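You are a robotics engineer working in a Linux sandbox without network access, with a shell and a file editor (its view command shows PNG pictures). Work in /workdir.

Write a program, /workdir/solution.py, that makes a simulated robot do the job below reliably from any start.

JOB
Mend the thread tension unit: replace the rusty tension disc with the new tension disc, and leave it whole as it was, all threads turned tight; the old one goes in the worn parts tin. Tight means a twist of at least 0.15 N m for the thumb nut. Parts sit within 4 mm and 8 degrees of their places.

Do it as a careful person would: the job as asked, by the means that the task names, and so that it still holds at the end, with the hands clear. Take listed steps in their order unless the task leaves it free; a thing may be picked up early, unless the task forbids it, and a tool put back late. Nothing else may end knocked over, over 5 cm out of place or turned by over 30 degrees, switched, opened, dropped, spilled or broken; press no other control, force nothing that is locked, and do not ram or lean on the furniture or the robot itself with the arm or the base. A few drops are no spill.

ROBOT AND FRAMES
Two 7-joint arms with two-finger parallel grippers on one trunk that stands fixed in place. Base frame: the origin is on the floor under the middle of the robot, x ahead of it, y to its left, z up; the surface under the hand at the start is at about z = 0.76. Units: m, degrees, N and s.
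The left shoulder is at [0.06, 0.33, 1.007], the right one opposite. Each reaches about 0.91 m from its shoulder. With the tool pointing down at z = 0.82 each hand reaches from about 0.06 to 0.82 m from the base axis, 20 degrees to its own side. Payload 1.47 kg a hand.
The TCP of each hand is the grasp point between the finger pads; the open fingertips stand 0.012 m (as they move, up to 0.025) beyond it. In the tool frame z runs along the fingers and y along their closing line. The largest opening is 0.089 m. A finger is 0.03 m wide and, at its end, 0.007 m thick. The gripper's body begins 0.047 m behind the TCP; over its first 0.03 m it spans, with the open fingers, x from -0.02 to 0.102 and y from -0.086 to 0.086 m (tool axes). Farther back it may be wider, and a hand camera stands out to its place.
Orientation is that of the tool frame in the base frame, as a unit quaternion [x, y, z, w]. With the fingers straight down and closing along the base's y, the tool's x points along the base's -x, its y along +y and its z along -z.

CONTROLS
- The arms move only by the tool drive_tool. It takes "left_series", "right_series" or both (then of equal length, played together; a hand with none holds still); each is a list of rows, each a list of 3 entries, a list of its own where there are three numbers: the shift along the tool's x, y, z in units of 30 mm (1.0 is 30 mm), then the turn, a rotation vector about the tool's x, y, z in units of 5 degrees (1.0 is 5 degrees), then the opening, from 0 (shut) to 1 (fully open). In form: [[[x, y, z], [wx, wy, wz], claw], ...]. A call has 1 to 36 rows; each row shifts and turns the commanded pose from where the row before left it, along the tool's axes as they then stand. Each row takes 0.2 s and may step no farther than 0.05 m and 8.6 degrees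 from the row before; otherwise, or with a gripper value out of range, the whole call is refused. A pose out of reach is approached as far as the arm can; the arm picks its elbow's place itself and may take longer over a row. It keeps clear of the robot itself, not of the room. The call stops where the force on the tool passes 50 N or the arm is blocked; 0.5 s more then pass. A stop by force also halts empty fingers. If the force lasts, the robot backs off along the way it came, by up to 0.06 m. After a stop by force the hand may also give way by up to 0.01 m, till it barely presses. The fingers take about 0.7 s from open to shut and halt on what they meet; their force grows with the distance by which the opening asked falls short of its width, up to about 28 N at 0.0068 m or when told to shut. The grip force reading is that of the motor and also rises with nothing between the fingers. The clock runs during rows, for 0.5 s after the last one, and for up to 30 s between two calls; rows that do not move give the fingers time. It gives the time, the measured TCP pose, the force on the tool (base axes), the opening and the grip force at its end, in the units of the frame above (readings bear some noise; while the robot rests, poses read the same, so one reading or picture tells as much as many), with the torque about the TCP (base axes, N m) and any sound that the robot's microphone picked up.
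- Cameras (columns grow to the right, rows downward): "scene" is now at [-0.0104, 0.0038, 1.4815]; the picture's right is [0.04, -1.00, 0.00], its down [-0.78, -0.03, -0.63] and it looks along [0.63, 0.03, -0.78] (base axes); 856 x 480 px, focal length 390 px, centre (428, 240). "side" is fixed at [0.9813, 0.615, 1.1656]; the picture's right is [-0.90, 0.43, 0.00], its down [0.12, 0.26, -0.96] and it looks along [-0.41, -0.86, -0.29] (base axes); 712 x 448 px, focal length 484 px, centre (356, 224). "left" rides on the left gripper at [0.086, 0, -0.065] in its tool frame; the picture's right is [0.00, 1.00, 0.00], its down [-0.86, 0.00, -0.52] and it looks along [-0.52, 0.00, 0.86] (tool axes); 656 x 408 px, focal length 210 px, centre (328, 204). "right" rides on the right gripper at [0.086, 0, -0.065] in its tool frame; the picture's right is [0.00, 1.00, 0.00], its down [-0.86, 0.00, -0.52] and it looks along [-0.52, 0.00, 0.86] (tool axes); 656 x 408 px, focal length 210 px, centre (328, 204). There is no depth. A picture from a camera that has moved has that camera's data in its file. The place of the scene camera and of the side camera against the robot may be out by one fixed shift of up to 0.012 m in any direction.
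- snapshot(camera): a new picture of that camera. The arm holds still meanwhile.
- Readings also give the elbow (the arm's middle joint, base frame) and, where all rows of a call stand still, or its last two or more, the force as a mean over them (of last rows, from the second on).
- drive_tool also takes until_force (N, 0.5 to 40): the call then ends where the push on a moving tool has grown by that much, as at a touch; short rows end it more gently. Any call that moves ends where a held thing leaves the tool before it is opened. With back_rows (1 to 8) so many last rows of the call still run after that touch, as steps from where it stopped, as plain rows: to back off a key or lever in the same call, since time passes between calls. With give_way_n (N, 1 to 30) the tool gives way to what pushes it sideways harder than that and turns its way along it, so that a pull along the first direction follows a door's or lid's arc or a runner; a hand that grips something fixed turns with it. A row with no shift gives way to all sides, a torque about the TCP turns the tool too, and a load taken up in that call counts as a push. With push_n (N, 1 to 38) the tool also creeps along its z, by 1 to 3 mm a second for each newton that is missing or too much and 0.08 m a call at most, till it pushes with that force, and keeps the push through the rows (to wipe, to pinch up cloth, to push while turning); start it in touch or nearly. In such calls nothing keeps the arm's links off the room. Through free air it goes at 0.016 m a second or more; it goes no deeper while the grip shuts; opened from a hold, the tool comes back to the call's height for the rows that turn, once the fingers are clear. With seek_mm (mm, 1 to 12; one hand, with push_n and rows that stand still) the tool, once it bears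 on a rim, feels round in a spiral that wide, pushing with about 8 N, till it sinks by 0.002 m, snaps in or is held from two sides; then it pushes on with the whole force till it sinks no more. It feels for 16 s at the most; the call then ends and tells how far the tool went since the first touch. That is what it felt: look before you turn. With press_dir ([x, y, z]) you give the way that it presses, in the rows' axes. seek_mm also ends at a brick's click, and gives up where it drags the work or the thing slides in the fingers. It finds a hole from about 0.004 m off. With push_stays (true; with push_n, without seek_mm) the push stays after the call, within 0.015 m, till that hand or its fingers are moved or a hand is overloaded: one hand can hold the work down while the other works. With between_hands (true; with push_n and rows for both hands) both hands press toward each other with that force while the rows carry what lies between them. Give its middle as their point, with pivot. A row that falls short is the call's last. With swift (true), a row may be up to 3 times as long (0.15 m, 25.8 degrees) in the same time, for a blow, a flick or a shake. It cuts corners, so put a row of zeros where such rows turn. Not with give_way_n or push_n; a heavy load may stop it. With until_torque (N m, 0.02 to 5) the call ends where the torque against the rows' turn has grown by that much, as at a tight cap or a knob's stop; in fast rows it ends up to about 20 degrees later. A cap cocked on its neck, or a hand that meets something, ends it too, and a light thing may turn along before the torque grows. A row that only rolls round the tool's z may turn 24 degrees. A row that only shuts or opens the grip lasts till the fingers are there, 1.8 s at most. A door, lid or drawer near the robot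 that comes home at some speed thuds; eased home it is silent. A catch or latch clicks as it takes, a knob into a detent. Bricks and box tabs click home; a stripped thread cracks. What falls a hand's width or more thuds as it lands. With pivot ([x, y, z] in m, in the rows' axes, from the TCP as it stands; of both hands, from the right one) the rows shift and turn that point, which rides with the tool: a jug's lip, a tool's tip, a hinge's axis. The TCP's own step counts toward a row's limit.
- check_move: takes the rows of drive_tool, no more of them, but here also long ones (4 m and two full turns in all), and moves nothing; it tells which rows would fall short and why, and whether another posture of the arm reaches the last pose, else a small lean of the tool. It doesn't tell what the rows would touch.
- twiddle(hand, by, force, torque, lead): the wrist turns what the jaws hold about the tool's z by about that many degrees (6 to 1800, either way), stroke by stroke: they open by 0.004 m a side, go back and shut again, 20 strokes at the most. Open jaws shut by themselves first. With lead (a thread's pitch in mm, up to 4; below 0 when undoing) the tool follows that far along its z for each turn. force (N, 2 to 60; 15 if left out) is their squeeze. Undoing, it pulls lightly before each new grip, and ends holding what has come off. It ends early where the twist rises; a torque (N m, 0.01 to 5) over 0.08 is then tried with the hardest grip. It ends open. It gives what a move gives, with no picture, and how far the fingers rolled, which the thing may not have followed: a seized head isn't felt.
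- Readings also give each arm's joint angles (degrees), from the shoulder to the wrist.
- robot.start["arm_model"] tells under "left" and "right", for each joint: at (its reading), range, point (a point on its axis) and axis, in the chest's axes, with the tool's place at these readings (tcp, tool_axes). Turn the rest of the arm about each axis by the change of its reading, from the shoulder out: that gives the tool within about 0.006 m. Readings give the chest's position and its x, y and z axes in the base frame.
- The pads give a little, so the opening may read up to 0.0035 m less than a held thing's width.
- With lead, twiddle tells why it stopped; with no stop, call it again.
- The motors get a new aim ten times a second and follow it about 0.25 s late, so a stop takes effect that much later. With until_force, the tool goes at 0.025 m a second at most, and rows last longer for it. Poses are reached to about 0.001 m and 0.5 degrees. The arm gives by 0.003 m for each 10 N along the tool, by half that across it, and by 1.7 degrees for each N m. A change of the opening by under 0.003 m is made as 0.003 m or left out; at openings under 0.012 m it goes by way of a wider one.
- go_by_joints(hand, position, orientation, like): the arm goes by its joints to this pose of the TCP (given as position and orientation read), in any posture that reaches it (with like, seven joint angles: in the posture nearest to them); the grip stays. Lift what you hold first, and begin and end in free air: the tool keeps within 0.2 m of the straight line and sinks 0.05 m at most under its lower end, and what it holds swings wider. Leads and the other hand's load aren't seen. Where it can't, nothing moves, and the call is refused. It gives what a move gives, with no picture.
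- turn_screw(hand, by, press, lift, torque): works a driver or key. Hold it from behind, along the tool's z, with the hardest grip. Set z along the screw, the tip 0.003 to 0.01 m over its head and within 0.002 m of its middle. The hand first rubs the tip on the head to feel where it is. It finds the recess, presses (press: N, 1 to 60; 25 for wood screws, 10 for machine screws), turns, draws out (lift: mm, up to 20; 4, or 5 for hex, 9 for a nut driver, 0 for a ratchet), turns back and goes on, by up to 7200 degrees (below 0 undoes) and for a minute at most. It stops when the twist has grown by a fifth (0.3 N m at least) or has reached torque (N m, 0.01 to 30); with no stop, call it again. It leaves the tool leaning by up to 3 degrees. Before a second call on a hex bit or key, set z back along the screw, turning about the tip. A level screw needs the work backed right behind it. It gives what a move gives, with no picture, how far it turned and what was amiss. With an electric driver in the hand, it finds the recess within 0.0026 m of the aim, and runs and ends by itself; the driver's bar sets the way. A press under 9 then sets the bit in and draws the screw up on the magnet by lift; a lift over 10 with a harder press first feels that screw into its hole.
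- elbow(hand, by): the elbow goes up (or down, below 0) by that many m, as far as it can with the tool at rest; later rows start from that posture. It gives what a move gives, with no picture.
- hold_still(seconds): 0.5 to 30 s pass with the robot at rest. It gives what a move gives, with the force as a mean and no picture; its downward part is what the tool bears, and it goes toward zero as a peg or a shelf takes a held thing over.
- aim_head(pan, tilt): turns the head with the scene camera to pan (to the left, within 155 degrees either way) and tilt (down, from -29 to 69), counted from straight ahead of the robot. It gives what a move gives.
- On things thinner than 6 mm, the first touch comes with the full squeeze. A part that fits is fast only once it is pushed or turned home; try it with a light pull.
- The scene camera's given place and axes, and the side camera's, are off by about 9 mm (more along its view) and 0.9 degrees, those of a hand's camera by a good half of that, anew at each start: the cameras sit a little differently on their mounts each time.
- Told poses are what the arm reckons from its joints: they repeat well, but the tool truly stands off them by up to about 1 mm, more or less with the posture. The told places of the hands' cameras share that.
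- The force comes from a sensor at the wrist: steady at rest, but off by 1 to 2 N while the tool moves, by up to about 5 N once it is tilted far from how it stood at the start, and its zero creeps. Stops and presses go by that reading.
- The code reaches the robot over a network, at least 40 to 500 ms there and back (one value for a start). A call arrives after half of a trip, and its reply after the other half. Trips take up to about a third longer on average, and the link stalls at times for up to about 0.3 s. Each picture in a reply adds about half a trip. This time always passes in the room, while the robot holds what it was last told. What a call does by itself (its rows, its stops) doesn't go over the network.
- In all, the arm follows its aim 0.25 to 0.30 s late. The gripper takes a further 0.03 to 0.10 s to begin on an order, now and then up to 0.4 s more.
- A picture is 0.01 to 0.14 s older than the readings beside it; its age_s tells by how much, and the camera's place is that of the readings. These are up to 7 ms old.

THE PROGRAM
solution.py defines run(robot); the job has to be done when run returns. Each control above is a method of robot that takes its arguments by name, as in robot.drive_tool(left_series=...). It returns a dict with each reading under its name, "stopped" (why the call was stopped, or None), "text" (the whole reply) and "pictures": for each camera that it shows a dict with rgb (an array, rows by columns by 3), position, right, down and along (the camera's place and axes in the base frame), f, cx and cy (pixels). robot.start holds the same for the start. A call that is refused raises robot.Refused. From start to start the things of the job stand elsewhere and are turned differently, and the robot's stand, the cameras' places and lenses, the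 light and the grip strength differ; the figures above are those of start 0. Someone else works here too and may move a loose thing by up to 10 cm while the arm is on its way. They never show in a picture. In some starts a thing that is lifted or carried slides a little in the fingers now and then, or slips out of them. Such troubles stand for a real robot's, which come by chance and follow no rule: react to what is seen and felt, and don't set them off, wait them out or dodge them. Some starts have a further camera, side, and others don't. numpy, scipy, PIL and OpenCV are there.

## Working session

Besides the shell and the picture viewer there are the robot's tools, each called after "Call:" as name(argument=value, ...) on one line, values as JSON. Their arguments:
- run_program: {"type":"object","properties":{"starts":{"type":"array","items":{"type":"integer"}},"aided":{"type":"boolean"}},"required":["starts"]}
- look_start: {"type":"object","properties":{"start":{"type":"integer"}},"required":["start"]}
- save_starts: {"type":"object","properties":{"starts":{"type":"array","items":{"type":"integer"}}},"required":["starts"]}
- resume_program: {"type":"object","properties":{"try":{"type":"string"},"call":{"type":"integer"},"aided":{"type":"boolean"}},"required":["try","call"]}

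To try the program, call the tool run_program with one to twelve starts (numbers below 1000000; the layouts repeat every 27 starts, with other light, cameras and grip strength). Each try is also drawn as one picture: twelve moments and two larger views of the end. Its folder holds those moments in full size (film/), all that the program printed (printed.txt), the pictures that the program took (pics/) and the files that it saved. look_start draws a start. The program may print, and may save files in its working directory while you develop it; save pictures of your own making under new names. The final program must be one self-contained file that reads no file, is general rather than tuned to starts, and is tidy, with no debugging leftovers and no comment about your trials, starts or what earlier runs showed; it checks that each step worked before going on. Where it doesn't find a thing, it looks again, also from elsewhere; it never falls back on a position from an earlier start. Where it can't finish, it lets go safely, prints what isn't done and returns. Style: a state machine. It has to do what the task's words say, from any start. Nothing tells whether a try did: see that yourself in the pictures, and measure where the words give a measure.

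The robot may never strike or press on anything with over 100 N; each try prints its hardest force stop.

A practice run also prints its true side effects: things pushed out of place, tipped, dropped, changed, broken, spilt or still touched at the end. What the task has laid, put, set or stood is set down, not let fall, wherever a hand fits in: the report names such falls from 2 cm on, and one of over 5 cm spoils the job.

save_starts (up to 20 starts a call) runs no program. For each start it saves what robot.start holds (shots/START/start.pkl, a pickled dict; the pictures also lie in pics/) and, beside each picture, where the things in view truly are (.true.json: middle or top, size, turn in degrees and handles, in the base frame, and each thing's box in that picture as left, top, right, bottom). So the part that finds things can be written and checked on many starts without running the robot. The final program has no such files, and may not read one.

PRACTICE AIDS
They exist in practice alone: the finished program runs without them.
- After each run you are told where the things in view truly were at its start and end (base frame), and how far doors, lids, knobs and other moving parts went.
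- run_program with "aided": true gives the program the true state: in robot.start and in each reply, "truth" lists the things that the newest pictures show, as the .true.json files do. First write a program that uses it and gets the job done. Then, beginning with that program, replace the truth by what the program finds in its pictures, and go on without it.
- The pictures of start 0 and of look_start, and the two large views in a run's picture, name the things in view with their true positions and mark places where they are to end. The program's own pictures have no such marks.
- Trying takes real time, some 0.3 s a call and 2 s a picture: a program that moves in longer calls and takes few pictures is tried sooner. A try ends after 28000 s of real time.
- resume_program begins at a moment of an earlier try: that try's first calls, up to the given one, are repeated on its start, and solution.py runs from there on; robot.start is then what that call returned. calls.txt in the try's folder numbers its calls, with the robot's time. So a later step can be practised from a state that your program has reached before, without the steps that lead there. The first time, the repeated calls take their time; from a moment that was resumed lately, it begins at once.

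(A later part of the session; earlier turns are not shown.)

Call:
run_program(starts=[100,101,102,103,104,105,106,107,108,109,110,111], aided=false)

```text
start 100: the program ran to its end; ended at 401 s after 201 calls; force stops 0; side effects: none; picture: runs/025_start100/film.png
truly, at the start (base frame, m): tension block middle [0.61, -0.14, 0.796], turned -60.0 degrees; new tension disc middle [0.64, 0.006, 0.764], turned -115.0 degrees; brass pressure disc middle [0.61, -0.14, 0.803], turned -60.0 degrees; tension spring middle [0.61, -0.14, 0.812], turned -60.0 degrees; thumb nut middle [0.61, -0.14, 0.83], turned -60.0 degrees; rusty tension disc middle [0.61, -0.14, 0.795], turned -60.0 degrees; worn parts tin top [0.542, -0.003, 0.764], turned 4.0 degrees; worn parts tin middle [0.542, -0.003, 0.771], turned 4.0 degrees; felt offcut middle [0.688, 0.14, 0.765], turned -20.0 degrees; scrap tray middle [0.7, 0.14, 0.775], turned -90.0 degrees; felt offcut middle [0.712, 0.106, 0.765], turned 50.0 degrees; felt offcut middle [0.715, 0.174, 0.765], turned -90.0 degrees
truly, at the end (base frame, m): tension block middle [0.609, -0.142, 0.796], turned -61.0 degrees; new tension disc middle [0.61, -0.142, 0.795], turned 113.0 degrees; brass pressure disc middle [0.609, -0.142, 0.803], turned -44.0 degrees; tension spring middle [0.608, -0.142, 0.812], turned -57.0 degrees; thumb nut middle [0.609, -0.142, 0.83], turned 0.0 degrees; rusty tension disc middle [0.542, -0.002, 0.768], turned 88.0 degrees; worn parts tin top [0.542, -0.003, 0.764], turned 4.0 degrees; worn parts tin middle [0.542, -0.003, 0.771], turned 4.0 degrees; stitch length dial middle [0.894, -0.199, 0.978], turned to -20.0 degrees (shut -60.0, open 60.0); stitch pattern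 dial middle [0.894, -0.199, 0.895], turned to -60.0 degrees (shut -60.0, open 60.0); power switch middle [0.855, -0.189, 0.796], slid to 0.0 (shut 0.0, open 0.022); speed slider middle [0.895, -0.05, 0.983], slid to 0.0 (shut 0.0, open 0.04); felt offcut middle [0.712, 0.106, 0.765], turned 50.0 degrees; bobbin winder lever middle [0.937, -0.158, 1.043], slid to -0.0 (shut 0.0, open 0.02); felt offcut middle [0.688, 0.14, 0.765], turned -20.0 degrees; felt patch middle [0.82, -0.365, 0.761], turned -85.0 degrees
truly, parts that move: stitch length dial turns from -60 (shut) to 60 (open) degrees: -20 at the start, -20 to -20 on the way, -20 at the end; stitch pattern dial turns from -60 (shut) to 60 (open) degrees: -60 at the start, -60 to -60 on the way, -60 at the end; bobbin winder shaft turns from 0 (shut) to 360 (open) degrees: 0 at the start, 0 to 0 on the way, 0 at the end; handwheel turns from 0 (shut) to 360 (open) degrees: -0 at the start, -0 to -0 on the way, -0 at the end; bobbin winder lever slides from 0 (shut) to 20 (open) mm: -0 at the start, -0 to -0 on the way, -0 at the end; power switch slides from 0 (shut) to 22 (open) mm: 0 at the start, 0 to 0 on the way, 0 at the end; speed slider slides from 0 (shut) to 40 (open) mm: 0 at the start, 0 to 0 on the way, 0 at the end; accessory drawer slides from 0 (shut) to 65 (open) mm: 0 at the start, 0 to 0 on the way, 0 at the end
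PUT_ASIDE: the thumb nut is not in the fingers
The tension unit is mended.

start 101: the program ran to its end; ended at 443 s after 221 calls; force stops 0; side effects: none; picture: runs/025_start101/film.png
truly, at the start (base frame, m): tension block middle [0.559, -0.028, 0.796], turned -78.0 degrees; new tension disc middle [0.536, -0.146, 0.764], turned 112.0 degrees; brass pressure disc middle [0.559, -0.028, 0.803], turned -78.0 degrees; tension spring middle [0.559, -0.028, 0.812], turned -78.0 degrees; thumb nut middle [0.559, -0.028, 0.83], turned -78.0 degrees; rusty tension disc middle [0.559, -0.028, 0.795], turned -78.0 degrees; worn parts tin top [0.529, 0.178, 0.764], turned -77.0 degrees; worn parts tin middle [0.529, 0.178, 0.771], turned -77.0 degrees; felt offcut middle [0.638, 0.19, 0.765], turned -20.0 degrees; scrap tray middle [0.65, 0.19, 0.775], turned -90.0 degrees; felt offcut middle [0.662, 0.156, 0.765], turned 50.0 degrees; felt offcut middle [0.665, 0.224, 0.765], turned -90.0 degrees
truly, at the end (base frame, m): tension block middle [0.557, -0.029, 0.796], turned -78.0 degrees; new tension disc middle [0.557, -0.028, 0.795], turned 90.0 degrees; brass pressure disc middle [0.557, -0.028, 0.803], turned -74.0 degrees; tension spring middle [0.557, -0.028, 0.812], turned -73.0 degrees; thumb nut middle [0.557, -0.029, 0.83], turned -66.0 degrees; rusty tension disc middle [0.53, 0.179, 0.768], turned -52.0 degrees; worn parts tin top [0.529, 0.178, 0.764], turned -77.0 degrees; worn parts tin middle [0.529, 0.178, 0.771], turned -77.0 degrees; stitch length dial middle [0.844, -0.149, 0.978], turned to -20.0 degrees (shut -60.0, open 60.0); speed slider middle [0.845, 0.0, 0.983], slid to 0.0 (shut 0.0, open 0.04); felt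 offcut middle [0.662, 0.156, 0.765], turned 50.0 degrees; stitch pattern dial middle [0.844, -0.149, 0.895], turned to -60.0 degrees (shut -60.0, open 60.0); power switch middle [0.805, -0.139, 0.796], slid to 0.0 (shut 0.0, open 0.022); felt offcut middle [0.638, 0.19, 0.765], turned -20.0 degrees; scrap tray middle [0.65, 0.19, 0.775], turned -90.0 degrees; bobbin winder lever middle [0.887, -0.108, 1.043], slid to -0.0 (shut 0.0, open 0.02)
truly, parts that move: stitch length dial turns from -60 (shut) to 60 (open) degrees: -20 at the start, -20 to -20 on the way, -20 at the end; handwheel turns from 0 (shut) to 360 (open) degrees: -0 at the start, -0 to -0 on the way, -0 at the end; bobbin winder shaft turns from 0 (shut) to 360 (open) degrees: 0 at the start, 0 to 0 on the way, 0 at the end; stitch pattern dial turns from -60 (shut) to 60 (open) degrees: -60 at the start, -60 to -60 on the way, -60 at the end; bobbin winder lever slides from 0 (shut) to 20 (open) mm: -0 at the start, -0 to -0 on the way, -0 at the end; speed slider slides from 0 (shut) to 40 (open) mm: 0 at the start, 0 to 0 on the way, 0 at the end; power switch slides from 0 (shut) to 22 (open) mm: 0 at the start, 0 to 0 on the way, 0 at the end; accessory drawer slides from 0 (shut) to 65 (open) mm: 0 at the start, 0 to 0 on the way, 0 at the end
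TAKE_OFF: the rusty disc is not in the fingers
GRASP: the pressure disc is not in the fingers
The tension unit is mended.

start 102: the program ran to its end; ended at 401 s after 194 calls; force stops 0; side effects: none; picture: runs/025_start102/film.png
truly, at the start (base frame, m): tension block middle [0.619, -0.07, 0.796], turned -147.0 degrees; new tension disc middle [0.505, -0.105, 0.764], turned 25.0 degrees; brass pressure disc middle [0.619, -0.07, 0.803], turned -147.0 degrees; tension spring middle [0.619, -0.07, 0.812], turned -147.0 degrees; thumb nut middle [0.619, -0.07, 0.83], turned -147.0 degrees; rusty tension disc middle [0.619, -0.07, 0.795], turned -147.0 degrees; worn parts tin top [0.455, 0.097, 0.764], turned 3.0 degrees; worn parts tin middle [0.455, 0.097, 0.771], turned 3.0 degrees; felt offcut middle [0.588, 0.14, 0.765], turned -20.0 degrees; scrap tray middle [0.6, 0.14, 0.775], turned -90.0 degrees; felt offcut middle [0.612, 0.106, 0.765], turned 50.0 degrees; stitch length dial middle [0.794, -0.199, 0.978], turned to -20.0 degrees (shut -60.0, open 60.0); felt offcut middle [0.615, 0.174, 0.765], turned -90.0 degrees; stitch pattern dial middle [0.794, -0.199, 0.895], turned to -60.0 degrees (shut -60.0, open 60.0); power switch middle [0.755, -0.189, 0.796], slid to 0.0 (shut 0.0, open 0.022); speed slider middle [0.795, -0.05, 0.983], slid to 0.0 (shut 0.0, open 0.04)
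truly, at the end (base frame, m): tension block middle [0.619, -0.07, 0.796], turned -147.0 degrees; new tension disc middle [0.619, -0.07, 0.795], turned -136.0 degrees; brass pressure disc middle [0.62, -0.07, 0.803], turned -141.0 degrees; tension spring middle [0.619, -0.07, 0.812], turned -144.0 degrees; thumb nut middle [0.619, -0.07, 0.83], turned -88.0 degrees; rusty tension disc middle [0.456, 0.097, 0.768], turned 8.0 degrees; worn parts tin top [0.455, 0.097, 0.764], turned 3.0 degrees; speed slider middle [0.795, -0.05, 0.983], slid to 0.0 (shut 0.0, open 0.04); stitch length dial middle [0.794, -0.199, 0.978], turned to -20.0 degrees (shut -60.0, open 60.0); stitch pattern dial middle [0.794, -0.199, 0.895], turned to -60.0 degrees (shut -60.0, open 60.0); bobbin winder lever middle [0.837, -0.158, 1.043], slid to -0.0 (shut 0.0, open 0.02); worn parts tin middle [0.455, 0.097, 0.771], turned 3.0 degrees; power switch middle [0.755, -0.189, 0.796], slid to 0.0 (shut 0.0, open 0.022); reverse button middle [0.8, 0.067, 0.978], slid to -0.0 (shut 0.0, open 0.003); bobbin winder shaft middle [0.845, -0.21, 1.039], turned to 0.0 degrees (shut 0.0, open 360.0); felt offcut middle [0.612, 0.106, 0.765], turned 50.0 degrees
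truly, parts that move: stitch length dial turns from -60 (shut) to 60 (open) degrees: -20 at the start, -20 to -20 on the way, -20 at the end; stitch pattern dial turns from -60 (shut) to 60 (open) degrees: -60 at the start, -60 to -60 on the way, -60 at the end; power switch slides from 0 (shut) to 22 (open) mm: 0 at the start, 0 to 0 on the way, 0 at the end; speed slider slides from 0 (shut) to 40 (open) mm: 0 at the start, 0 to 0 on the way, 0 at the end; bobbin winder lever slides from 0 (shut) to 20 (open) mm: -0 at the start, -0 to -0 on the way, -0 at the end; bobbin winder shaft turns from 0 (shut) to 360 (open) degrees: 0 at the start, 0 to 0 on the way, 0 at the end; handwheel turns from 0 (shut) to 360 (open) degrees: -0 at the start, -0 to -0 on the way, -0 at the end; presser foot lever turns from 0 (shut) to 55 (open) degrees: -0 at the start, -0 to -0 on the way, -0 at the end
The tension unit is mended.

start 103: the program ran to its end; ended at 417 s after 229 calls; force stops 0; side effects: none; picture: runs/025_start103/film.png
truly, at the start (base frame, m): tension block middle [0.709, -0.168, 0.796], turned -61.0 degrees; new tension disc middle [0.716, -0.04, 0.764], turned -90.0 degrees; brass pressure disc middle [0.709, -0.168, 0.803], turned -61.0 degrees; tension spring middle [0.709, -0.168, 0.812], turned -61.0 degrees; thumb nut middle [0.709, -0.168, 0.83], turned -61.0 degrees; rusty tension disc middle [0.709, -0.168, 0.795], turned -61.0 degrees; worn parts tin top [0.578, 0.048, 0.764], turned -73.0 degrees; worn parts tin middle [0.578, 0.048, 0.771], turned -73.0 degrees; felt offcut middle [0.688, 0.09, 0.765], turned -20.0 degrees; scrap tray middle [0.7, 0.09, 0.775], turned -90.0 degrees; felt offcut middle [0.715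, 0.124, 0.765], turned -90.0 degrees; felt offcut middle [0.712, 0.056, 0.765], turned 50.0 degrees
truly, at the end (base frame, m): tension block middle [0.709, -0.168, 0.796], turned -61.0 degrees; new tension disc middle [0.709, -0.167, 0.795], turned -90.0 degrees; brass pressure disc middle [0.709, -0.167, 0.803], turned -59.0 degrees; tension spring middle [0.71, -0.168, 0.812], turned -59.0 degrees; thumb nut middle [0.709, -0.168, 0.83], turned 3.0 degrees; rusty tension disc middle [0.58, 0.049, 0.768], turned -14.0 degrees; worn parts tin top [0.578, 0.048, 0.764], turned -73.0 degrees; stitch length dial middle [0.894, -0.249, 0.978], turned to -20.0 degrees (shut -60.0, open 60.0); speed slider middle [0.895, -0.1, 0.983], slid to 0.0 (shut 0.0, open 0.04); stitch pattern dial middle [0.894, -0.249, 0.895], turned to -60.0 degrees (shut -60.0, open 60.0); power switch middle [0.855, -0.239, 0.796], slid to 0.0 (shut 0.0, open 0.022); bobbin winder lever middle [0.937, -0.208, 1.043], slid to -0.0 (shut 0.0, open 0.02); worn parts tin middle [0.578, 0.048, 0.771], turned -73.0 degrees; felt offcut middle [0.712, 0.056, 0.765], turned 50.0 degrees; reverse button middle [0.9, 0.017, 0.978], slid to -0.0 (shut 0.0, open 0.003); presser foot lever middle [0.92, -0.038, 0.909], turned to -0.0 degrees (shut 0.0, open 55.0)
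truly, parts that move: stitch length dial turns from -60 (shut) to 60 (open) degrees: -20 at the start, -20 to -20 on the way, -20 at the end; stitch pattern dial turns from -60 (shut) to 60 (open) degrees: -60 at the start, -60 to -60 on the way, -60 at the end; bobbin winder lever slides from 0 (shut) to 20 (open) mm: -0 at the start, -0 to -0 on the way, -0 at the end; handwheel turns from 0 (shut) to 360 (open) degrees: -0 at the start, -0 to -0 on the way, -0 at the end; power switch slides from 0 (shut) to 22 (open) mm: 0 at the start, 0 to 0 on the way, 0 at the end; speed slider slides from 0 (shut) to 40 (open) mm: 0 at the start, 0 to 0 on the way, 0 at the end; presser foot lever turns from 0 (shut) to 55 (open) degrees: -0 at the start, -0 to -0 on the way, -0 at the end; accessory drawer slides from 0 (shut) to 65 (open) mm: 0 at the start, 0 to 0 on the way, 0 at the end
TAKE_OFF: the pressure disc is not in the fingers
PUT_ASIDE: the new disc is not in the fingers
The tension unit is mended.

start 104: the program ran to its end; ended at 428 s after 207 calls; force stops 0; side effects: none; picture: runs/025_start104/film.png
truly, at the start (base frame, m): tension block middle [0.654, -0.054, 0.796], turned -160.0 degrees; new tension disc middle [0.697, -0.259, 0.764], turned -132.0 degrees; brass pressure disc middle [0.654, -0.054, 0.803], turned -160.0 degrees; tension spring middle [0.654, -0.054, 0.812], turned -160.0 degrees; thumb nut middle [0.654, -0.054, 0.83], turned -160.0 degrees; rusty tension disc middle [0.654, -0.054, 0.795], turned -160.0 degrees; worn parts tin top [0.622, 0.111, 0.764], turned -53.0 degrees; worn parts tin middle [0.622, 0.111, 0.771], turned -53.0 degrees; felt offcut middle [0.738, 0.09, 0.765], turned -20.0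 degrees; scrap tray middle [0.75, 0.09, 0.775], turned -90.0 degrees; felt offcut middle [0.765, 0.124, 0.765], turned -90.0 degrees; felt offcut middle [0.762, 0.056, 0.765], turned 50.0 degrees
truly, at the end (base frame, m): tension block middle [0.655, -0.055, 0.796], turned -160.0 degrees; new tension disc middle [0.655, -0.056, 0.795], turned -127.0 degrees; brass pressure disc middle [0.655, -0.055, 0.803], turned -148.0 degrees; tension spring middle [0.655, -0.055, 0.812], turned -153.0 degrees; thumb nut middle [0.655, -0.055, 0.83], turned -123.0 degrees; rusty tension disc middle [0.621, 0.11, 0.768], turned 126.0 degrees; worn parts tin top [0.622, 0.111, 0.764], turned -53.0 degrees; worn parts tin middle [0.622, 0.111, 0.771], turned -53.0 degrees; felt offcut middle [0.762, 0.056, 0.765], turned 50.0 degrees; felt offcut middle [0.738, 0.09, 0.765], turned -20.0 degrees; scrap tray middle [0.75, 0.09, 0.775], turned -90.0 degrees; felt offcut middle [0.765, 0.124, 0.765], turned -90.0 degrees; speed slider middle [0.945, -0.1, 0.983], slid to 0.0 (shut 0.0, open 0.04); reverse button middle [0.95, 0.017, 0.978], slid to -0.0 (shut 0.0, open 0.003); stitch length dial middle [0.944, -0.249, 0.978], turned to -20.0 degrees (shut -60.0, open 60.0); start stop button middle [0.95, 0.017, 0.942], slid to -0.0 (shut 0.0, open 0.003)
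truly, parts that move: stitch length dial turns from -60 (shut) to 60 (open) degrees: -20 at the start, -20 to -20 on the way, -20 at the end; stitch pattern dial turns from -60 (shut) to 60 (open) degrees: -60 at the start, -60 to -60 on the way, -60 at the end; speed slider slides from 0 (shut) to 40 (open) mm: 0 at the start, 0 to 0 on the way, 0 at the end; reverse button slides from 0 (shut) to 3 (open) mm: -0 at the start, -0 to -0 on the way, -0 at the end; start stop button slides from 0 (shut) to 3 (open) mm: -0 at the start, -0 to -0 on the way, -0 at the end; bobbin cover slides from 0 (shut) to 34 (open) mm: 0 at the start, 0 to 0 on the way, 0 at the end; accessory drawer slides from 0 (shut) to 65 (open) mm: 0 at the start, 0 to 0 on the way, 0 at the end; power switch slides from 0 (shut) to 22 (open) mm: 0 at the start, 0 to 0 on the way, 0 at the end
GRASP: the new disc is not in the fingers
The tension unit is mended.

start 105: the program ran to its end; ended at 404 s after 221 calls; force stops 0; side effects: none; picture: runs/025_start105/film.png
truly, at the start (base frame, m): tension block middle [0.639, -0.015, 0.796], turned -124.0 degrees; new tension disc middle [0.519, -0.05, 0.764], turned -65.0 degrees; brass pressure disc middle [0.639, -0.015, 0.803], turned -124.0 degrees; tension spring middle [0.639, -0.015, 0.812], turned -124.0 degrees; thumb nut middle [0.639, -0.015, 0.83], turned -124.0 degrees; rusty tension disc middle [0.639, -0.015, 0.795], turned -124.0 degrees; worn parts tin top [0.476, 0.103, 0.764], turned -99.0 degrees; worn parts tin middle [0.476, 0.103, 0.771], turned -99.0 degrees; stitch length dial middle [0.794, -0.199, 0.978], turned to -20.0 degrees (shut -60.0, open 60.0); felt offcut middle [0.588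, 0.14, 0.765], turned -20.0 degrees; scrap tray middle [0.6, 0.14, 0.775], turned -90.0 degrees; stitch pattern dial middle [0.794, -0.199, 0.895], turned to -60.0 degrees (shut -60.0, open 60.0); speed slider middle [0.795, -0.05, 0.983], slid to 0.0 (shut 0.0, open 0.04); felt offcut middle [0.615, 0.174, 0.765], turned -90.0 degrees; felt offcut middle [0.612, 0.106, 0.765], turned 50.0 degrees; power switch middle [0.755, -0.189, 0.796], slid to 0.0 (shut 0.0, open 0.022)
truly, at the end (base frame, m): tension block middle [0.638, -0.015, 0.796], turned -124.0 degrees; new tension disc middle [0.639, -0.015, 0.795], turned -90.0 degrees; brass pressure disc middle [0.638, -0.015, 0.803], turned -121.0 degrees; tension spring middle [0.638, -0.014, 0.812], turned -121.0 degrees; thumb nut middle [0.638, -0.015, 0.83], turned -64.0 degrees; rusty tension disc middle [0.477, 0.104, 0.768], turned -80.0 degrees; worn parts tin top [0.476, 0.104, 0.764], turned -99.0 degrees; speed slider middle [0.795, -0.05, 0.983], slid to 0.0 (shut 0.0, open 0.04); stitch length dial middle [0.794, -0.199, 0.978], turned to -20.0 degrees (shut -60.0, open 60.0); reverse button middle [0.8, 0.067, 0.978], slid to -0.0 (shut 0.0, open 0.003); worn parts tin middle [0.476, 0.104, 0.771], turned -99.0 degrees; start stop button middle [0.8, 0.067, 0.942], slid to -0.0 (shut 0.0, open 0.003); felt offcut middle [0.612, 0.106, 0.765], turned 50.0 degrees; stitch pattern dial middle [0.794, -0.199, 0.895], turned to -60.0 degrees (shut -60.0, open 60.0); presser foot lever middle [0.82, 0.012, 0.909], turned to -0.0 degrees (shut 0.0, open 55.0); bobbin winder lever middle [0.837, -0.158, 1.043], slid to -0.0 (shut 0.0, open 0.02)
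truly, parts that move: stitch length dial turns from -60 (shut) to 60 (open) degrees: -20 at the start, -20 to -20 on the way, -20 at the end; stitch pattern dial turns from -60 (shut) to 60 (open) degrees: -60 at the start, -60 to -60 on the way, -60 at the end; speed slider slides from 0 (shut) to 40 (open) mm: 0 at the start, 0 to 0 on the way, 0 at the end; power switch slides from 0 (shut) to 22 (open) mm: 0 at the start, 0 to 0 on the way, 0 at the end; bobbin winder lever slides from 0 (shut) to 20 (open) mm: -0 at the start, -0 to -0 on the way, -0 at the end; bobbin winder shaft turns from 0 (shut) to 360 (open) degrees: 0 at the start, 0 to 0 on the way, 0 at the end; handwheel turns from 0 (shut) to 360 (open) degrees: -0 at the start, -0 to -0 on the way, -0 at the end; reverse button slides from 0 (shut) to 3 (open) mm: -0 at the start, -0 to -0 on the way, -0 at the end
GRASP: the spring is not in the fingers
The tension unit is mended.

start 106: the program ran to its end; ended at 395 s after 202 calls; force stops 0; side effects: none; picture: runs/025_start106/film.png
truly, at the start (base frame, m): tension block middle [0.613, -0.075, 0.796], turned -101.0 degrees; new tension disc middle [0.478, -0.051, 0.764], turned -7.0 degrees; brass pressure disc middle [0.613, -0.075, 0.803], turned -101.0 degrees; tension spring middle [0.613, -0.075, 0.812], turned -101.0 degrees; thumb nut middle [0.613, -0.075, 0.83], turned -101.0 degrees; rusty tension disc middle [0.613, -0.075, 0.795], turned -101.0 degrees; worn parts tin top [0.485, 0.18, 0.764], turned -87.0 degrees; worn parts tin middle [0.485, 0.18, 0.771], turned -87.0 degrees; felt offcut middle [0.588, 0.19, 0.765], turned -20.0 degrees; scrap tray middle [0.6, 0.19, 0.775], turned -90.0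 degrees; felt offcut middle [0.612, 0.156, 0.765], turned 50.0 degrees; felt offcut middle [0.615, 0.224, 0.765], turned -90.0 degrees; reverse button middle [0.8, 0.117, 0.978], slid to -0.0 (shut 0.0, open 0.003); start stop button middle [0.8, 0.117, 0.942], slid to -0.0 (shut 0.0, open 0.003); speed slider middle [0.795, 0.0, 0.983], slid to 0.0 (shut 0.0, open 0.04); stitch length dial middle [0.794, -0.149, 0.978], turned to -20.0 degrees (shut -60.0, open 60.0)
truly, at the end (base frame, m): tension block middle [0.611, -0.077, 0.796], turned -102.0 degrees; new tension disc middle [0.611, -0.077, 0.795], turned -46.0 degrees; brass pressure disc middle [0.611, -0.076, 0.803], turned -103.0 degrees; tension spring middle [0.61, -0.076, 0.812], turned -99.0 degrees; thumb nut middle [0.611, -0.077, 0.83], turned -67.0 degrees; rusty tension disc middle [0.488, 0.179, 0.768], turned -68.0 degrees; worn parts tin top [0.485, 0.18, 0.764], turned -87.0 degrees; stitch length dial middle [0.794, -0.149, 0.978], turned to -20.0 degrees (shut -60.0, open 60.0); stitch pattern dial middle [0.794, -0.149, 0.895], turned to -60.0 degrees (shut -60.0, open 60.0); speed slider middle [0.795, 0.0, 0.983], slid to 0.0 (shut 0.0, open 0.04); power switch middle [0.755, -0.139, 0.796], slid to 0.0 (shut 0.0, open 0.022); bobbin winder lever middle [0.837, -0.108, 1.043], slid to -0.0 (shut 0.0, open 0.02); bobbin winder shaft middle [0.845, -0.16, 1.039], turned to 0.0 degrees (shut 0.0, open 360.0); sewing machine middle [0.85, -0.02, 0.927], turned -90.0 degrees; felt patch middle [0.72, -0.315, 0.761], turned -85.0 degrees; accessory drawer middle [0.792, -0.01, 0.788], slid to 0.0 (shut 0.0, open 0.065)
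truly, parts that move: reverse button slides from 0 (shut) to 3 (open) mm: -0 at the start, -0 to -0 on the way, -0 at the end; start stop button slides from 0 (shut) to 3 (open) mm: -0 at the start, -0 to -0 on the way, -0 at the end; speed slider slides from 0 (shut) to 40 (open) mm: 0 at the start, 0 to 0 on the way, 0 at the end; stitch length dial turns from -60 (shut) to 60 (open) degrees: -20 at the start, -20 to -20 on the way, -20 at the end; stitch pattern dial turns from -60 (shut) to 60 (open) degrees: -60 at the start, -60 to -60 on the way, -60 at the end; bobbin winder lever slides from 0 (shut) to 20 (open) mm: -0 at the start, -0 to -0 on the way, -0 at the end; bobbin winder shaft turns from 0 (shut) to 360 (open) degrees: 0 at the start, 0 to 0 on the way, 0 at the end; power switch slides from 0 (shut) to 22 (open) mm: 0 at the start, 0 to 0 on the way, 0 at the end
The tension unit is mended.

start 107: the program ran to its end; ended at 366 s after 190 calls; force stops 0; side effects: none; picture: runs/025_start107/film.png
truly, at the start (base frame, m): tension block middle [0.655, -0.083, 0.796], turned -112.0 degrees; new tension disc middle [0.546, -0.044, 0.764], turned 161.0 degrees; brass pressure disc middle [0.655, -0.083, 0.803], turned -112.0 degrees; tension spring middle [0.655, -0.083, 0.812], turned -112.0 degrees; thumb nut middle [0.655, -0.083, 0.83], turned -112.0 degrees; rusty tension disc middle [0.655, -0.083, 0.795], turned -112.0 degrees; worn parts tin top [0.597, 0.063, 0.764], turned 2.0 degrees; worn parts tin middle [0.597, 0.063, 0.771], turned 2.0 degrees; felt offcut middle [0.688, 0.19, 0.765], turned -20.0 degrees; scrap tray middle [0.7, 0.19, 0.775], turned -90.0 degrees; felt offcut middle [0.712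, 0.156, 0.765], turned 50.0 degrees
truly, at the end (base frame, m): tension block middle [0.652, -0.084, 0.796], turned -114.0 degrees; new tension disc middle [0.652, -0.083, 0.795], turned -14.0 degrees; brass pressure disc middle [0.653, -0.084, 0.803], turned -98.0 degrees; tension spring middle [0.652, -0.084, 0.812], turned -117.0 degrees; thumb nut middle [0.652, -0.084, 0.83], turned -89.0 degrees; rusty tension disc middle [0.596, 0.067, 0.768], turned 29.0 degrees; worn parts tin top [0.597, 0.063, 0.764], turned 2.0 degrees; worn parts tin middle [0.597, 0.063, 0.771], turned 2.0 degrees; stitch length dial middle [0.894, -0.149, 0.978], turned to -20.0 degrees (shut -60.0, open 60.0); stitch pattern dial middle [0.894, -0.149, 0.895], turned to -60.0 degrees (shut -60.0, open 60.0); speed slider middle [0.895, 0.0, 0.983], slid to 0.0 (shut 0.0, open 0.04); power switch middle [0.855, -0.139, 0.796], slid to 0.0 (shut 0.0, open 0.022); bobbin winder lever middle [0.937, -0.108, 1.043], slid to -0.0 (shut 0.0, open 0.02); bobbin winder shaft middle [0.945, -0.16, 1.039], turned to 0.0 degrees (shut 0.0, open 360.0); felt offcut middle [0.712, 0.156, 0.765], turned 50.0 degrees; felt patch middle [0.82, -0.315, 0.761], turned -85.0 degrees
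truly, parts that move: stitch length dial turns from -60 (shut) to 60 (open) degrees: -20 at the start, -20 to -20 on the way, -20 at the end; stitch pattern dial turns from -60 (shut) to 60 (open) degrees: -60 at the start, -60 to -60 on the way, -60 at the end; bobbin winder shaft turns from 0 (shut) to 360 (open) degrees: 0 at the start, 0 to 0 on the way, 0 at the end; handwheel turns from 0 (shut) to 360 (open) degrees: -0 at the start, -0 to -0 on the way, -0 at the end; bobbin winder lever slides from 0 (shut) to 20 (open) mm: -0 at the start, -0 to -0 on the way, -0 at the end; speed slider slides from 0 (shut) to 40 (open) mm: 0 at the start, 0 to 0 on the way, 0 at the end; power switch slides from 0 (shut) to 22 (open) mm: 0 at the start, 0 to 0 on the way, 0 at the end; accessory drawer slides from 0 (shut) to 65 (open) mm: 0 at the start, 0 to 0 on the way, 0 at the end
The tension unit is mended.

start 108: the program ran to its end; ended at 369 s after 194 calls; force stops 0; side effects: none; picture: runs/025_start108/film.png
truly, at the start (base frame, m): tension block middle [0.588, -0.108, 0.796], turned -106.0 degrees; new tension disc middle [0.687, -0.087, 0.764], turned -167.0 degrees; brass pressure disc middle [0.588, -0.108, 0.803], turned -106.0 degrees; tension spring middle [0.588, -0.108, 0.812], turned -106.0 degrees; thumb nut middle [0.588, -0.108, 0.83], turned -106.0 degrees; rusty tension disc middle [0.588, -0.108, 0.795], turned -106.0 degrees; worn parts tin top [0.524, 0.05, 0.764], turned -59.0 degrees; worn parts tin middle [0.524, 0.05, 0.771], turned -59.0 degrees; felt offcut middle [0.638, 0.09, 0.765], turned -20.0 degrees; scrap tray middle [0.65, 0.09, 0.775], turned -90.0 degrees; felt offcut middle [0.665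, 0.124, 0.765], turned -90.0 degrees; felt offcut middle [0.662, 0.056, 0.765], turned 50.0 degrees; stitch length dial middle [0.844, -0.249, 0.978], turned to -20.0 degrees (shut -60.0, open 60.0); speed slider middle [0.845, -0.1, 0.983], slid to 0.0 (shut 0.0, open 0.04); reverse button middle [0.85, 0.017, 0.978], slid to -0.0 (shut 0.0, open 0.003); start stop button middle [0.85, 0.017, 0.942], slid to -0.0 (shut 0.0, open 0.003)
truly, at the end (base frame, m): tension block middle [0.588, -0.108, 0.796], turned -106.0 degrees; new tension disc middle [0.588, -0.108, 0.795], turned -180.0 degrees; brass pressure disc middle [0.588, -0.108, 0.803], turned -107.0 degrees; tension spring middle [0.587, -0.107, 0.812], turned -105.0 degrees; thumb nut middle [0.588, -0.108, 0.83], turned -77.0 degrees; rusty tension disc middle [0.525, 0.052, 0.768], turned -49.0 degrees; worn parts tin top [0.524, 0.05, 0.764], turned -59.0 degrees; worn parts tin middle [0.524, 0.05, 0.771], turned -59.0 degrees; felt offcut middle [0.662, 0.056, 0.765], turned 50.0 degrees; speed slider middle [0.845, -0.1, 0.983], slid to 0.0 (shut 0.0, open 0.04); stitch length dial middle [0.844, -0.249, 0.978], turned to -20.0 degrees (shut -60.0, open 60.0); felt offcut middle [0.638, 0.09, 0.765], turned -20.0 degrees; scrap tray middle [0.65, 0.09, 0.775], turned -90.0 degrees; stitch pattern dial middle [0.844, -0.249, 0.895], turned to -60.0 degrees (shut -60.0, open 60.0); power switch middle [0.805, -0.239, 0.796], slid to 0.0 (shut 0.0, open 0.022); reverse button middle [0.85, 0.017, 0.978], slid to -0.0 (shut 0.0, open 0.003)
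truly, parts that move: stitch length dial turns from -60 (shut) to 60 (open) degrees: -20 at the start, -20 to -20 on the way, -20 at the end; speed slider slides from 0 (shut) to 40 (open) mm: 0 at the start, 0 to 0 on the way, 0 at the end; reverse button slides from 0 (shut) to 3 (open) mm: -0 at the start, -0 to -0 on the way, -0 at the end; start stop button slides from 0 (shut) to 3 (open) mm: -0 at the start, -0 to -0 on the way, -0 at the end; bobbin winder shaft turns from 0 (shut) to 360 (open) degrees: 0 at the start, 0 to 0 on the way, 0 at the end; stitch pattern dial turns from -60 (shut) to 60 (open) degrees: -60 at the start, -60 to -60 on the way, -60 at the end; bobbin winder lever slides from 0 (shut) to 20 (open) mm: -0 at the start, -0 to -0 on the way, -0 at the end; handwheel turns from 0 (shut) to 360 (open) degrees: -0 at the start, -0 to -0 on the way, -0 at the end
The tension unit is mended.

start 109: the program ran to its end; ended at 385 s after 188 calls; force stops 0; side effects: none; picture: runs/025_start109/film.png
truly, at the start (base frame, m): tension block middle [0.644, -0.074, 0.796], turned -134.0 degrees; new tension disc middle [0.538, -0.223, 0.764], turned -114.0 degrees; brass pressure disc middle [0.644, -0.074, 0.803], turned -134.0 degrees; tension spring middle [0.644, -0.074, 0.812], turned -134.0 degrees; thumb nut middle [0.644, -0.074, 0.83], turned -134.0 degrees; rusty tension disc middle [0.644, -0.074, 0.795], turned -134.0 degrees; worn parts tin top [0.506, 0.06, 0.764], turned -77.0 degrees; worn parts tin middle [0.506, 0.06, 0.771], turned -77.0 degrees; felt offcut middle [0.638, 0.09, 0.765], turned -20.0 degrees; scrap tray middle [0.65, 0.09, 0.775], turned -90.0 degrees; felt offcut middle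 [0.665, 0.124, 0.765], turned -90.0 degrees; felt offcut middle [0.662, 0.056, 0.765], turned 50.0 degrees; stitch length dial middle [0.844, -0.249, 0.978], turned to -20.0 degrees (shut -60.0, open 60.0); reverse button middle [0.85, 0.017, 0.978], slid to -0.0 (shut 0.0, open 0.003)
truly, at the end (base frame, m): tension block middle [0.644, -0.074, 0.796], turned -134.0 degrees; new tension disc middle [0.645, -0.073, 0.795], turned -135.0 degrees; brass pressure disc middle [0.644, -0.073, 0.803], turned -137.0 degrees; tension spring middle [0.644, -0.073, 0.812], turned -137.0 degrees; thumb nut middle [0.644, -0.074, 0.83], turned -64.0 degrees; rusty tension disc middle [0.507, 0.061, 0.768], turned -104.0 degrees; worn parts tin top [0.506, 0.06, 0.764], turned -77.0 degrees; worn parts tin middle [0.506, 0.06, 0.771], turned -77.0 degrees; speed slider middle [0.845, -0.1, 0.983], slid to 0.0 (shut 0.0, open 0.04); felt offcut middle [0.662, 0.056, 0.765], turned 50.0 degrees; stitch length dial middle [0.844, -0.249, 0.978], turned to -20.0 degrees (shut -60.0, open 60.0); felt offcut middle [0.638, 0.09, 0.765], turned -20.0 degrees; scrap tray middle [0.65, 0.09, 0.775], turned -90.0 degrees; reverse button middle [0.85, 0.017, 0.978], slid to -0.0 (shut 0.0, open 0.003); start stop button middle [0.85, 0.017, 0.942], slid to -0.0 (shut 0.0, open 0.003); stitch pattern dial middle [0.844, -0.249, 0.895], turned to -60.0 degrees (shut -60.0, open 60.0)
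truly, parts that move: stitch length dial turns from -60 (shut) to 60 (open) degrees: -20 at the start, -20 to -20 on the way, -20 at the end; reverse button slides from 0 (shut) to 3 (open) mm: -0 at the start, -0 to -0 on the way, -0 at the end; bobbin winder shaft turns from 0 (shut) to 360 (open) degrees: 0 at the start, 0 to 0 on the way, 0 at the end; stitch pattern dial turns from -60 (shut) to 60 (open) degrees: -60 at the start, -60 to -60 on the way, -60 at the end; bobbin winder lever slides from 0 (shut) to 20 (open) mm: -0 at the start, -0 to -0 on the way, -0 at the end; handwheel turns from 0 (shut) to 360 (open) degrees: -0 at the start, -0 to -0 on the way, -0 at the end; speed slider slides from 0 (shut) to 40 (open) mm: 0 at the start, 0 to 0 on the way, 0 at the end; power switch slides from 0 (shut) to 22 (open) mm: 0 at the start, 0 to 0 on the way, 0 at the end
The tension unit is mended.

start 110: the program ran to its end; ended at 429 s after 207 calls; force stops 0; side effects: none; picture: runs/025_start110/film.png
truly, at the start (base frame, m): tension block middle [0.713, -0.123, 0.796], turned -127.0 degrees; new tension disc middle [0.601, -0.213, 0.764], turned 129.0 degrees; brass pressure disc middle [0.713, -0.123, 0.803], turned -127.0 degrees; tension spring middle [0.713, -0.123, 0.812], turned -127.0 degrees; thumb nut middle [0.713, -0.123, 0.83], turned -127.0 degrees; rusty tension disc middle [0.713, -0.123, 0.795], turned -127.0 degrees; worn parts tin top [0.583, -0.013, 0.764], turned 67.0 degrees; worn parts tin middle [0.583, -0.013, 0.771], turned 67.0 degrees; felt offcut middle [0.688, 0.14, 0.765], turned -20.0 degrees; scrap tray middle [0.7, 0.14, 0.775], turned -90.0 degrees; felt offcut middle [0.712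, 0.106, 0.765], turned 50.0 degrees
truly, at the end (base frame, m): tension block middle [0.709, -0.124, 0.796], turned -124.0 degrees; new tension disc middle [0.709, -0.124, 0.795], turned 107.0 degrees; brass pressure disc middle [0.709, -0.124, 0.803], turned -132.0 degrees; tension spring middle [0.71, -0.125, 0.812], turned -122.0 degrees; thumb nut middle [0.709, -0.124, 0.83], turned -78.0 degrees; rusty tension disc middle [0.583, -0.013, 0.768], turned -122.0 degrees; worn parts tin top [0.583, -0.013, 0.764], turned 67.0 degrees; worn parts tin middle [0.583, -0.013, 0.771], turned 67.0 degrees; stitch length dial middle [0.894, -0.199, 0.978], turned to -20.0 degrees (shut -60.0, open 60.0); stitch pattern dial middle [0.894, -0.199, 0.895], turned to -60.0 degrees (shut -60.0, open 60.0); bobbin winder lever middle [0.937, -0.158, 1.043], slid to -0.0 (shut 0.0, open 0.02); bobbin winder shaft middle [0.945, -0.21, 1.039], turned to 0.0 degrees (shut 0.0, open 360.0); felt offcut middle [0.712, 0.106, 0.765], turned 50.0 degrees; presser foot lever middle [0.92, 0.012, 0.909], turned to -0.0 degrees (shut 0.0, open 55.0); sewing machine middle [0.95, -0.07, 0.927], turned -90.0 degrees; accessory drawer middle [0.892, -0.06, 0.788], slid to 0.0 (shut 0.0, open 0.065)
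truly, parts that move: stitch length dial turns from -60 (shut) to 60 (open) degrees: -20 at the start, -20 to -20 on the way, -20 at the end; stitch pattern dial turns from -60 (shut) to 60 (open) degrees: -60 at the start, -60 to -60 on the way, -60 at the end; bobbin winder shaft turns from 0 (shut) to 360 (open) degrees: 0 at the start, 0 to 0 on the way, 0 at the end; handwheel turns from 0 (shut) to 360 (open) degrees: -0 at the start, -0 to -0 on the way, -0 at the end; bobbin winder lever slides from 0 (shut) to 20 (open) mm: -0 at the start, -0 to -0 on the way, -0 at the end; power switch slides from 0 (shut) to 22 (open) mm: 0 at the start, 0 to 0 on the way, 0 at the end; presser foot lever turns from 0 (shut) to 55 (open) degrees: -0 at the start, -0 to -0 on the way, -0 at the end; accessory drawer slides from 0 (shut) to 65 (open) mm: 0 at the start, 0 to 0 on the way, 0 at the end
MEASURE: the views of the tension unit do not agree
The tension unit is mended.

start 111: the program ran to its end; ended at 381 s after 190 calls; force stops 0; side effects: none; picture: runs/025_start111/film.png
truly, at the start (base frame, m): tension block middle [0.627, 0.043, 0.796], turned -92.0 degrees; new tension disc middle [0.715, -0.219, 0.764], turned 14.0 degrees; brass pressure disc middle [0.627, 0.043, 0.803], turned -92.0 degrees; tension spring middle [0.627, 0.043, 0.812], turned -92.0 degrees; thumb nut middle [0.627, 0.043, 0.83], turned -92.0 degrees; rusty tension disc middle [0.627, 0.043, 0.795], turned -92.0 degrees; worn parts tin top [0.792, -0.068, 0.764], turned 39.0 degrees; felt offcut middle [0.738, 0.09, 0.765], turned -20.0 degrees; scrap tray middle [0.75, 0.09, 0.775], turned -90.0 degrees; felt offcut middle [0.765, 0.124, 0.765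], turned -90.0 degrees; felt offcut middle [0.762, 0.056, 0.765], turned 50.0 degrees
truly, at the end (base frame, m): tension block middle [0.626, 0.043, 0.796], turned -91.0 degrees; new tension disc middle [0.626, 0.043, 0.795], turned 5.0 degrees; brass pressure disc middle [0.626, 0.044, 0.803], turned -89.0 degrees; tension spring middle [0.625, 0.043, 0.812], turned -89.0 degrees; thumb nut middle [0.626, 0.043, 0.83], turned -35.0 degrees; rusty tension disc middle [0.794, -0.072, 0.768], turned 85.0 degrees; worn parts tin top [0.792, -0.068, 0.764], turned 39.0 degrees; felt offcut middle [0.738, 0.09, 0.765], turned -20.0 degrees; scrap tray middle [0.75, 0.09, 0.775], turned -90.0 degrees; felt offcut middle [0.762, 0.056, 0.765], turned 50.0 degrees; worn parts tin middle [0.792, -0.068, 0.771], turned 39.0 degrees; felt offcut middle [0.765, 0.124, 0.765], turned -90.0 degrees; reverse button middle [0.95, 0.017, 0.978], slid to -0.0 (shut 0.0, open 0.003); speed slider middle [0.945, -0.1, 0.983], slid to 0.0 (shut 0.0, open 0.04); start stop button middle [0.95, 0.017, 0.942], slid to -0.0 (shut 0.0, open 0.003); bobbin cover middle [0.923, 0.01, 0.829], slid to 0.0 (shut 0.0, open 0.034)
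truly, parts that move: stitch length dial turns from -60 (shut) to 60 (open) degrees: -20 at the start, -20 to -20 on the way, -20 at the end; stitch pattern dial turns from -60 (shut) to 60 (open) degrees: -60 at the start, -60 to -60 on the way, -60 at the end; reverse button slides from 0 (shut) to 3 (open) mm: -0 at the start, -0 to -0 on the way, -0 at the end; start stop button slides from 0 (shut) to 3 (open) mm: -0 at the start, -0 to -0 on the way, -0 at the end; bobbin cover slides from 0 (shut) to 34 (open) mm: 0 at the start, 0 to 0 on the way, 0 at the end; speed slider slides from 0 (shut) to 40 (open) mm: 0 at the start, 0 to 0 on the way, 0 at the end; presser foot lever turns from 0 (shut) to 55 (open) degrees: -0 at the start, -0 to -0 on the way, -0 at the end; accessory drawer slides from 0 (shut) to 65 (open) mm: 0 at the start, 0 to 0 on the way, 0 at the end
The tension unit is mended.
```

View /workdir/runs/025_start103/film.png

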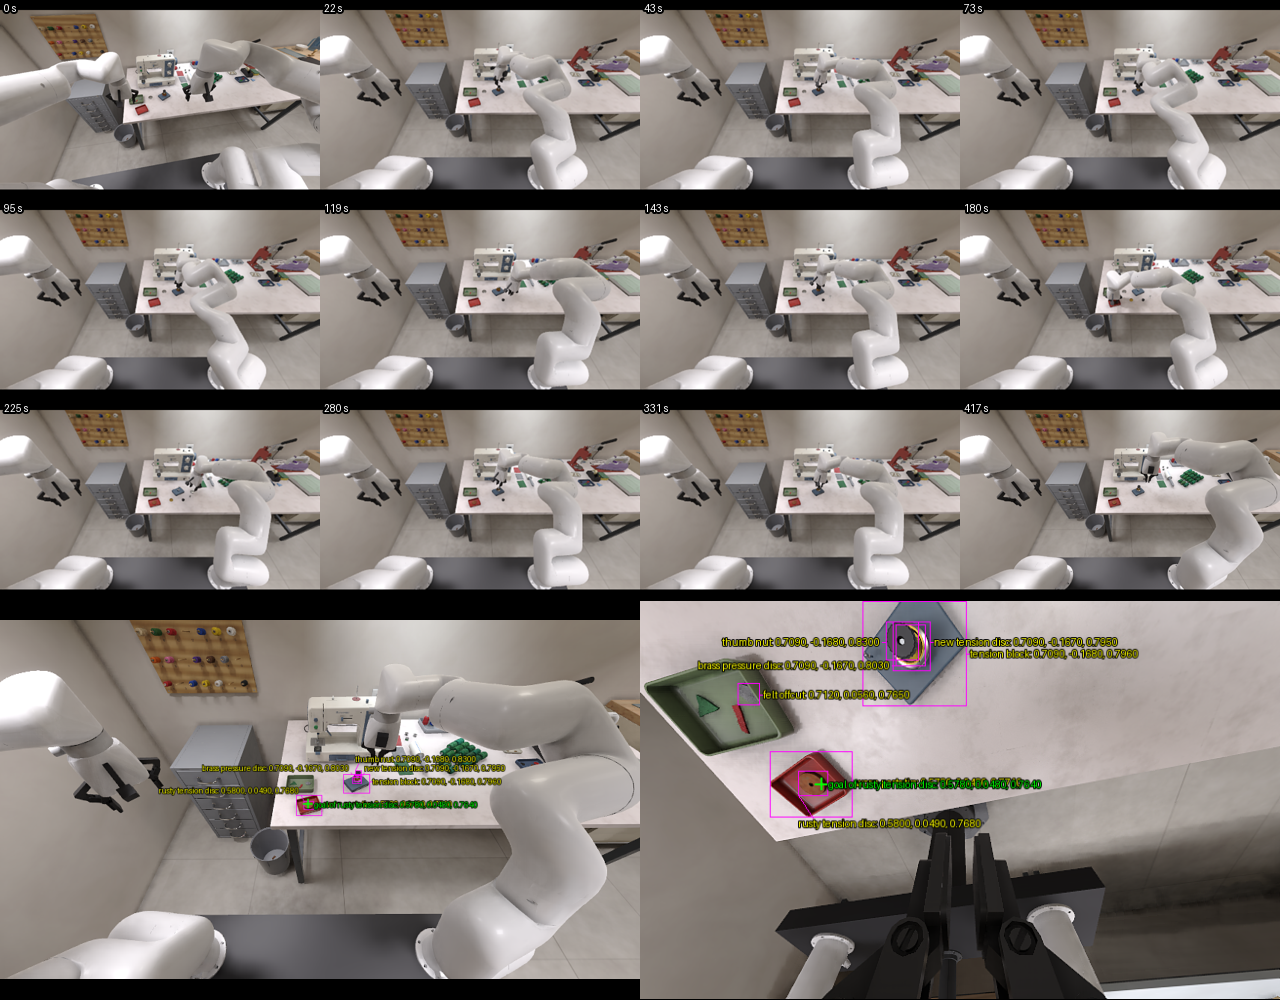

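```bash
cd /workdir && cp solution.py solution_v1.py && ls runs/025_start103 runs/025_start103/film && head -30 runs/025_start103/calls.txt | cut -c1-200 && cat runs/025_start103/printed.txt; cat ev.py
```

```text
runs/025_start103:
calls.txt
film
film.png
pics
printed.txt
solution.py

runs/025_start103/film:
00_0s.png
01_22s.png
02_43s.png
03_73s.png
04_95s.png
05_119s.png
06_143s.png
07_180s.png
08_225s.png
09_280s.png
10_331s.png
11_417s.png
1 3.2 s drive_tool
2 5.0 s drive_tool
3 6.2 s aim_head
4 6.2 s snapshot
5 8.6 s drive_tool
6 11.2 s drive_tool
7 15.1 s go_by_joints
8 16.8 s drive_tool
9 16.9 s snapshot
10 19.6 s drive_tool
11 19.7 s snapshot
12 21.7 s drive_tool
13 21.7 s snapshot
14 23.6 s drive_tool
15 23.6 s snapshot
16 25.8 s drive_tool
17 25.9 s snapshot
18 28.9 s drive_tool
19 29.7 s drive_tool
20 31.5 s drive_tool
21 32.5 s drive_tool
22 33.3 s drive_tool
23 35.0 s drive_tool
24 35.1 s snapshot
25 37.3 s drive_tool
26 38.5 s drive_tool
27 39.5 s drive_tool
28 42.9 s drive_tool
29 46.7 s drive_tool
30 47.7 s drive_tool
TAKE_OFF: the pressure disc is not in the fingers
PUT_ASIDE: the new disc is not in the fingers
The tension unit is mended.
import re,sys
for d in sys.argv[1:]:
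    print('==',d[5:],open(d+'/printed.txt').read().strip().split('\n')[-1][:150]); st={}; n=0
    import pickle
    try:
        sh=pickle.load(open(d+'/shots.pkl','rb'))
        for k,t in sh[min(3,len(sh)-1)]['truth'].items(): st[k]=tuple(int(round(x*1000)) for x in t['centre'])+(int(t['tilt']),)
    except Exception as e: print(e)
    for l in open(d+'/log.txt'):
        m=re.match(r'#(\d+)',l); n=m.group(1) if m else n
        for k,a,b,c,y,t in re.findall(r'(\w{3})\[(-?\d+), (-?\d+), (-?\d+)\] y(-?\d+) t(\d+)',l): st[k]=(int(a),int(b),int(c),int(t))
        m=re.match(r'   (rough|close) (\D+) ([\d.]+) (.*)',l)
        if m:
            k={'thumb nut':'nut','spring':'spr','pressure disc':'cup','rusty disc':'old','new disc':'new'}[m.group(2)]
            v=[float(x) for x in re.findall(r'-?\d+\.\d*',m.group(4))]; T=st.get(k)
            if m.group(1)=='rough': print(' ',n,k,'r%.2f'%float(m.group(3)),'e%d'%max(abs(v[i]*1000-T[i]) for i in range(3)) if v else '',end='' if float(m.group(3))>0.45 else '\n')
            else:
                import math
                print(' c%.2f'%float(m.group(3)),[round(v[i]*1000-T[i]) for i in range(3)] if v else '','tilt %d true %d z%d'%(math.degrees(math.acos(v[5])) if v else -1,T[3],T[2]),'blk d%d'%math.hypot(T[0]-st['blk'][0],T[1]-st['blk'][1]))
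        elif re.match(r'   (TOSS|LIE|INJ|ends)|Trace|\w*Error',l): print(' ',n,l.strip()[:100])
        elif 'rest<recover' in l: print(' ',n,'recover')
```

```bash
cd /workdir && ls runs/025_start110/pics | head -40; head -45 runs/025_start110/calls.txt | tr '\n' ';'; cat runs/025_start110/pics/$(ls runs/025_start110/pics | grep json | sed -n 7p); cat t_cal2.py | head -40
```

```text
000_left.json
000_left.png
000_right.json
000_right.png
000_scene.json
000_scene.png
000_side.json
000_side.png
005_scene.json
005_scene.png
012_right.json
012_right.png
014_right.json
014_right.png
016_right.json
016_right.png
019_right.json
019_right.png
021_right.json
021_right.png
030_scene.json
030_scene.png
036_right.json
036_right.png
039_right.json
039_right.png
041_right.json
041_right.png
044_right.json
044_right.png
046_right.json
046_right.png
055_right.json
055_right.png
096_right.json
096_right.png
103_right.json
103_right.png
109_right.json
109_right.png
1 3.5 s drive_tool;2 5.4 s drive_tool;3 6.8 s aim_head;4 7.0 s snapshot;5 10.5 s drive_tool;6 12.5 s drive_tool;7 15.9 s go_by_joints;8 18.1 s drive_tool;9 18.3 s snapshot;10 20.5 s drive_tool;11 20.7 s snapshot;12 23.0 s drive_tool;13 23.2 s snapshot;14 25.5 s drive_tool;15 25.7 s snapshot;16 28.0 s drive_tool;17 28.2 s snapshot;18 30.2 s drive_tool;19 32.1 s drive_tool;20 33.8 s drive_tool;21 38.4 s drive_tool;22 39.6 s aim_head;23 39.8 s snapshot;24 42.9 s drive_tool;25 45.6 s drive_tool;26 47.1 s go_by_joints;27 49.4 s drive_tool;28 49.6 s snapshot;29 52.5 s drive_tool;30 52.7 s snapshot;31 55.0 s drive_tool;32 55.2 s snapshot;33 58.4 s drive_tool;34 58.6 s snapshot;35 61.0 s drive_tool;36 61.2 s snapshot;37 63.4 s drive_tool;38 64.3 s drive_tool;39 66.3 s drive_tool;40 67.4 s drive_tool;41 68.3 s drive_tool;42 70.2 s drive_tool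;43 70.4 s snapshot;44 73.1 s drive_tool;45 74.5 s drive_tool;{"position": [0.6745, -0.0526, 0.9544], "right": [0.7586, 0.6514, 0.0027], "down": [0.5557, -0.6493, 0.5192], "along": [0.34, -0.3925, -0.8546], "f": 209.8, "cx": 328.0, "cy": 204.0, "age_s": 0.034}exec(open('/workdir/vz.py').read())
M={}
for s in (0,1,2,3,4,5,6,7,8,9,11,14):
    sh=load(f'/workdir/runs/013_start{s}')
    views=[View(pic(x)) for x in sh[1:7]]; T=sh[1]['truth']['blk']
    def outl(p):
        out=[]
        for v in views:
            v.remount(p[4:]); out+=[(v,*box_outline(BLOCK,p[:4],v.eye)),(v,*part_outline(NUT,p[:3]+0.0705*UP,UP,v.eye))]
        return out
    p0=np.r_[T['centre'][:2],TABLE,np.radians(T['yaw']),np.zeros(6)]
    p=fit_outlines(outl,p0,[.01,.01,1e-5,.1,.005,.005,.005,.01,.01,.01],(12,8,5,3,2,1.5,1.5)); M[s]=(p[4:],(p-p0)[:3])
    print(s,((p-p0)[:2]*1000).round(1),np.degrees(p-p0)[3].round(1),(p[4:7]*1000).round(1),np.degrees(p[7:]).round(2))
pickle.dump(M,open('/workdir/mounts.pkl','wb'))
```

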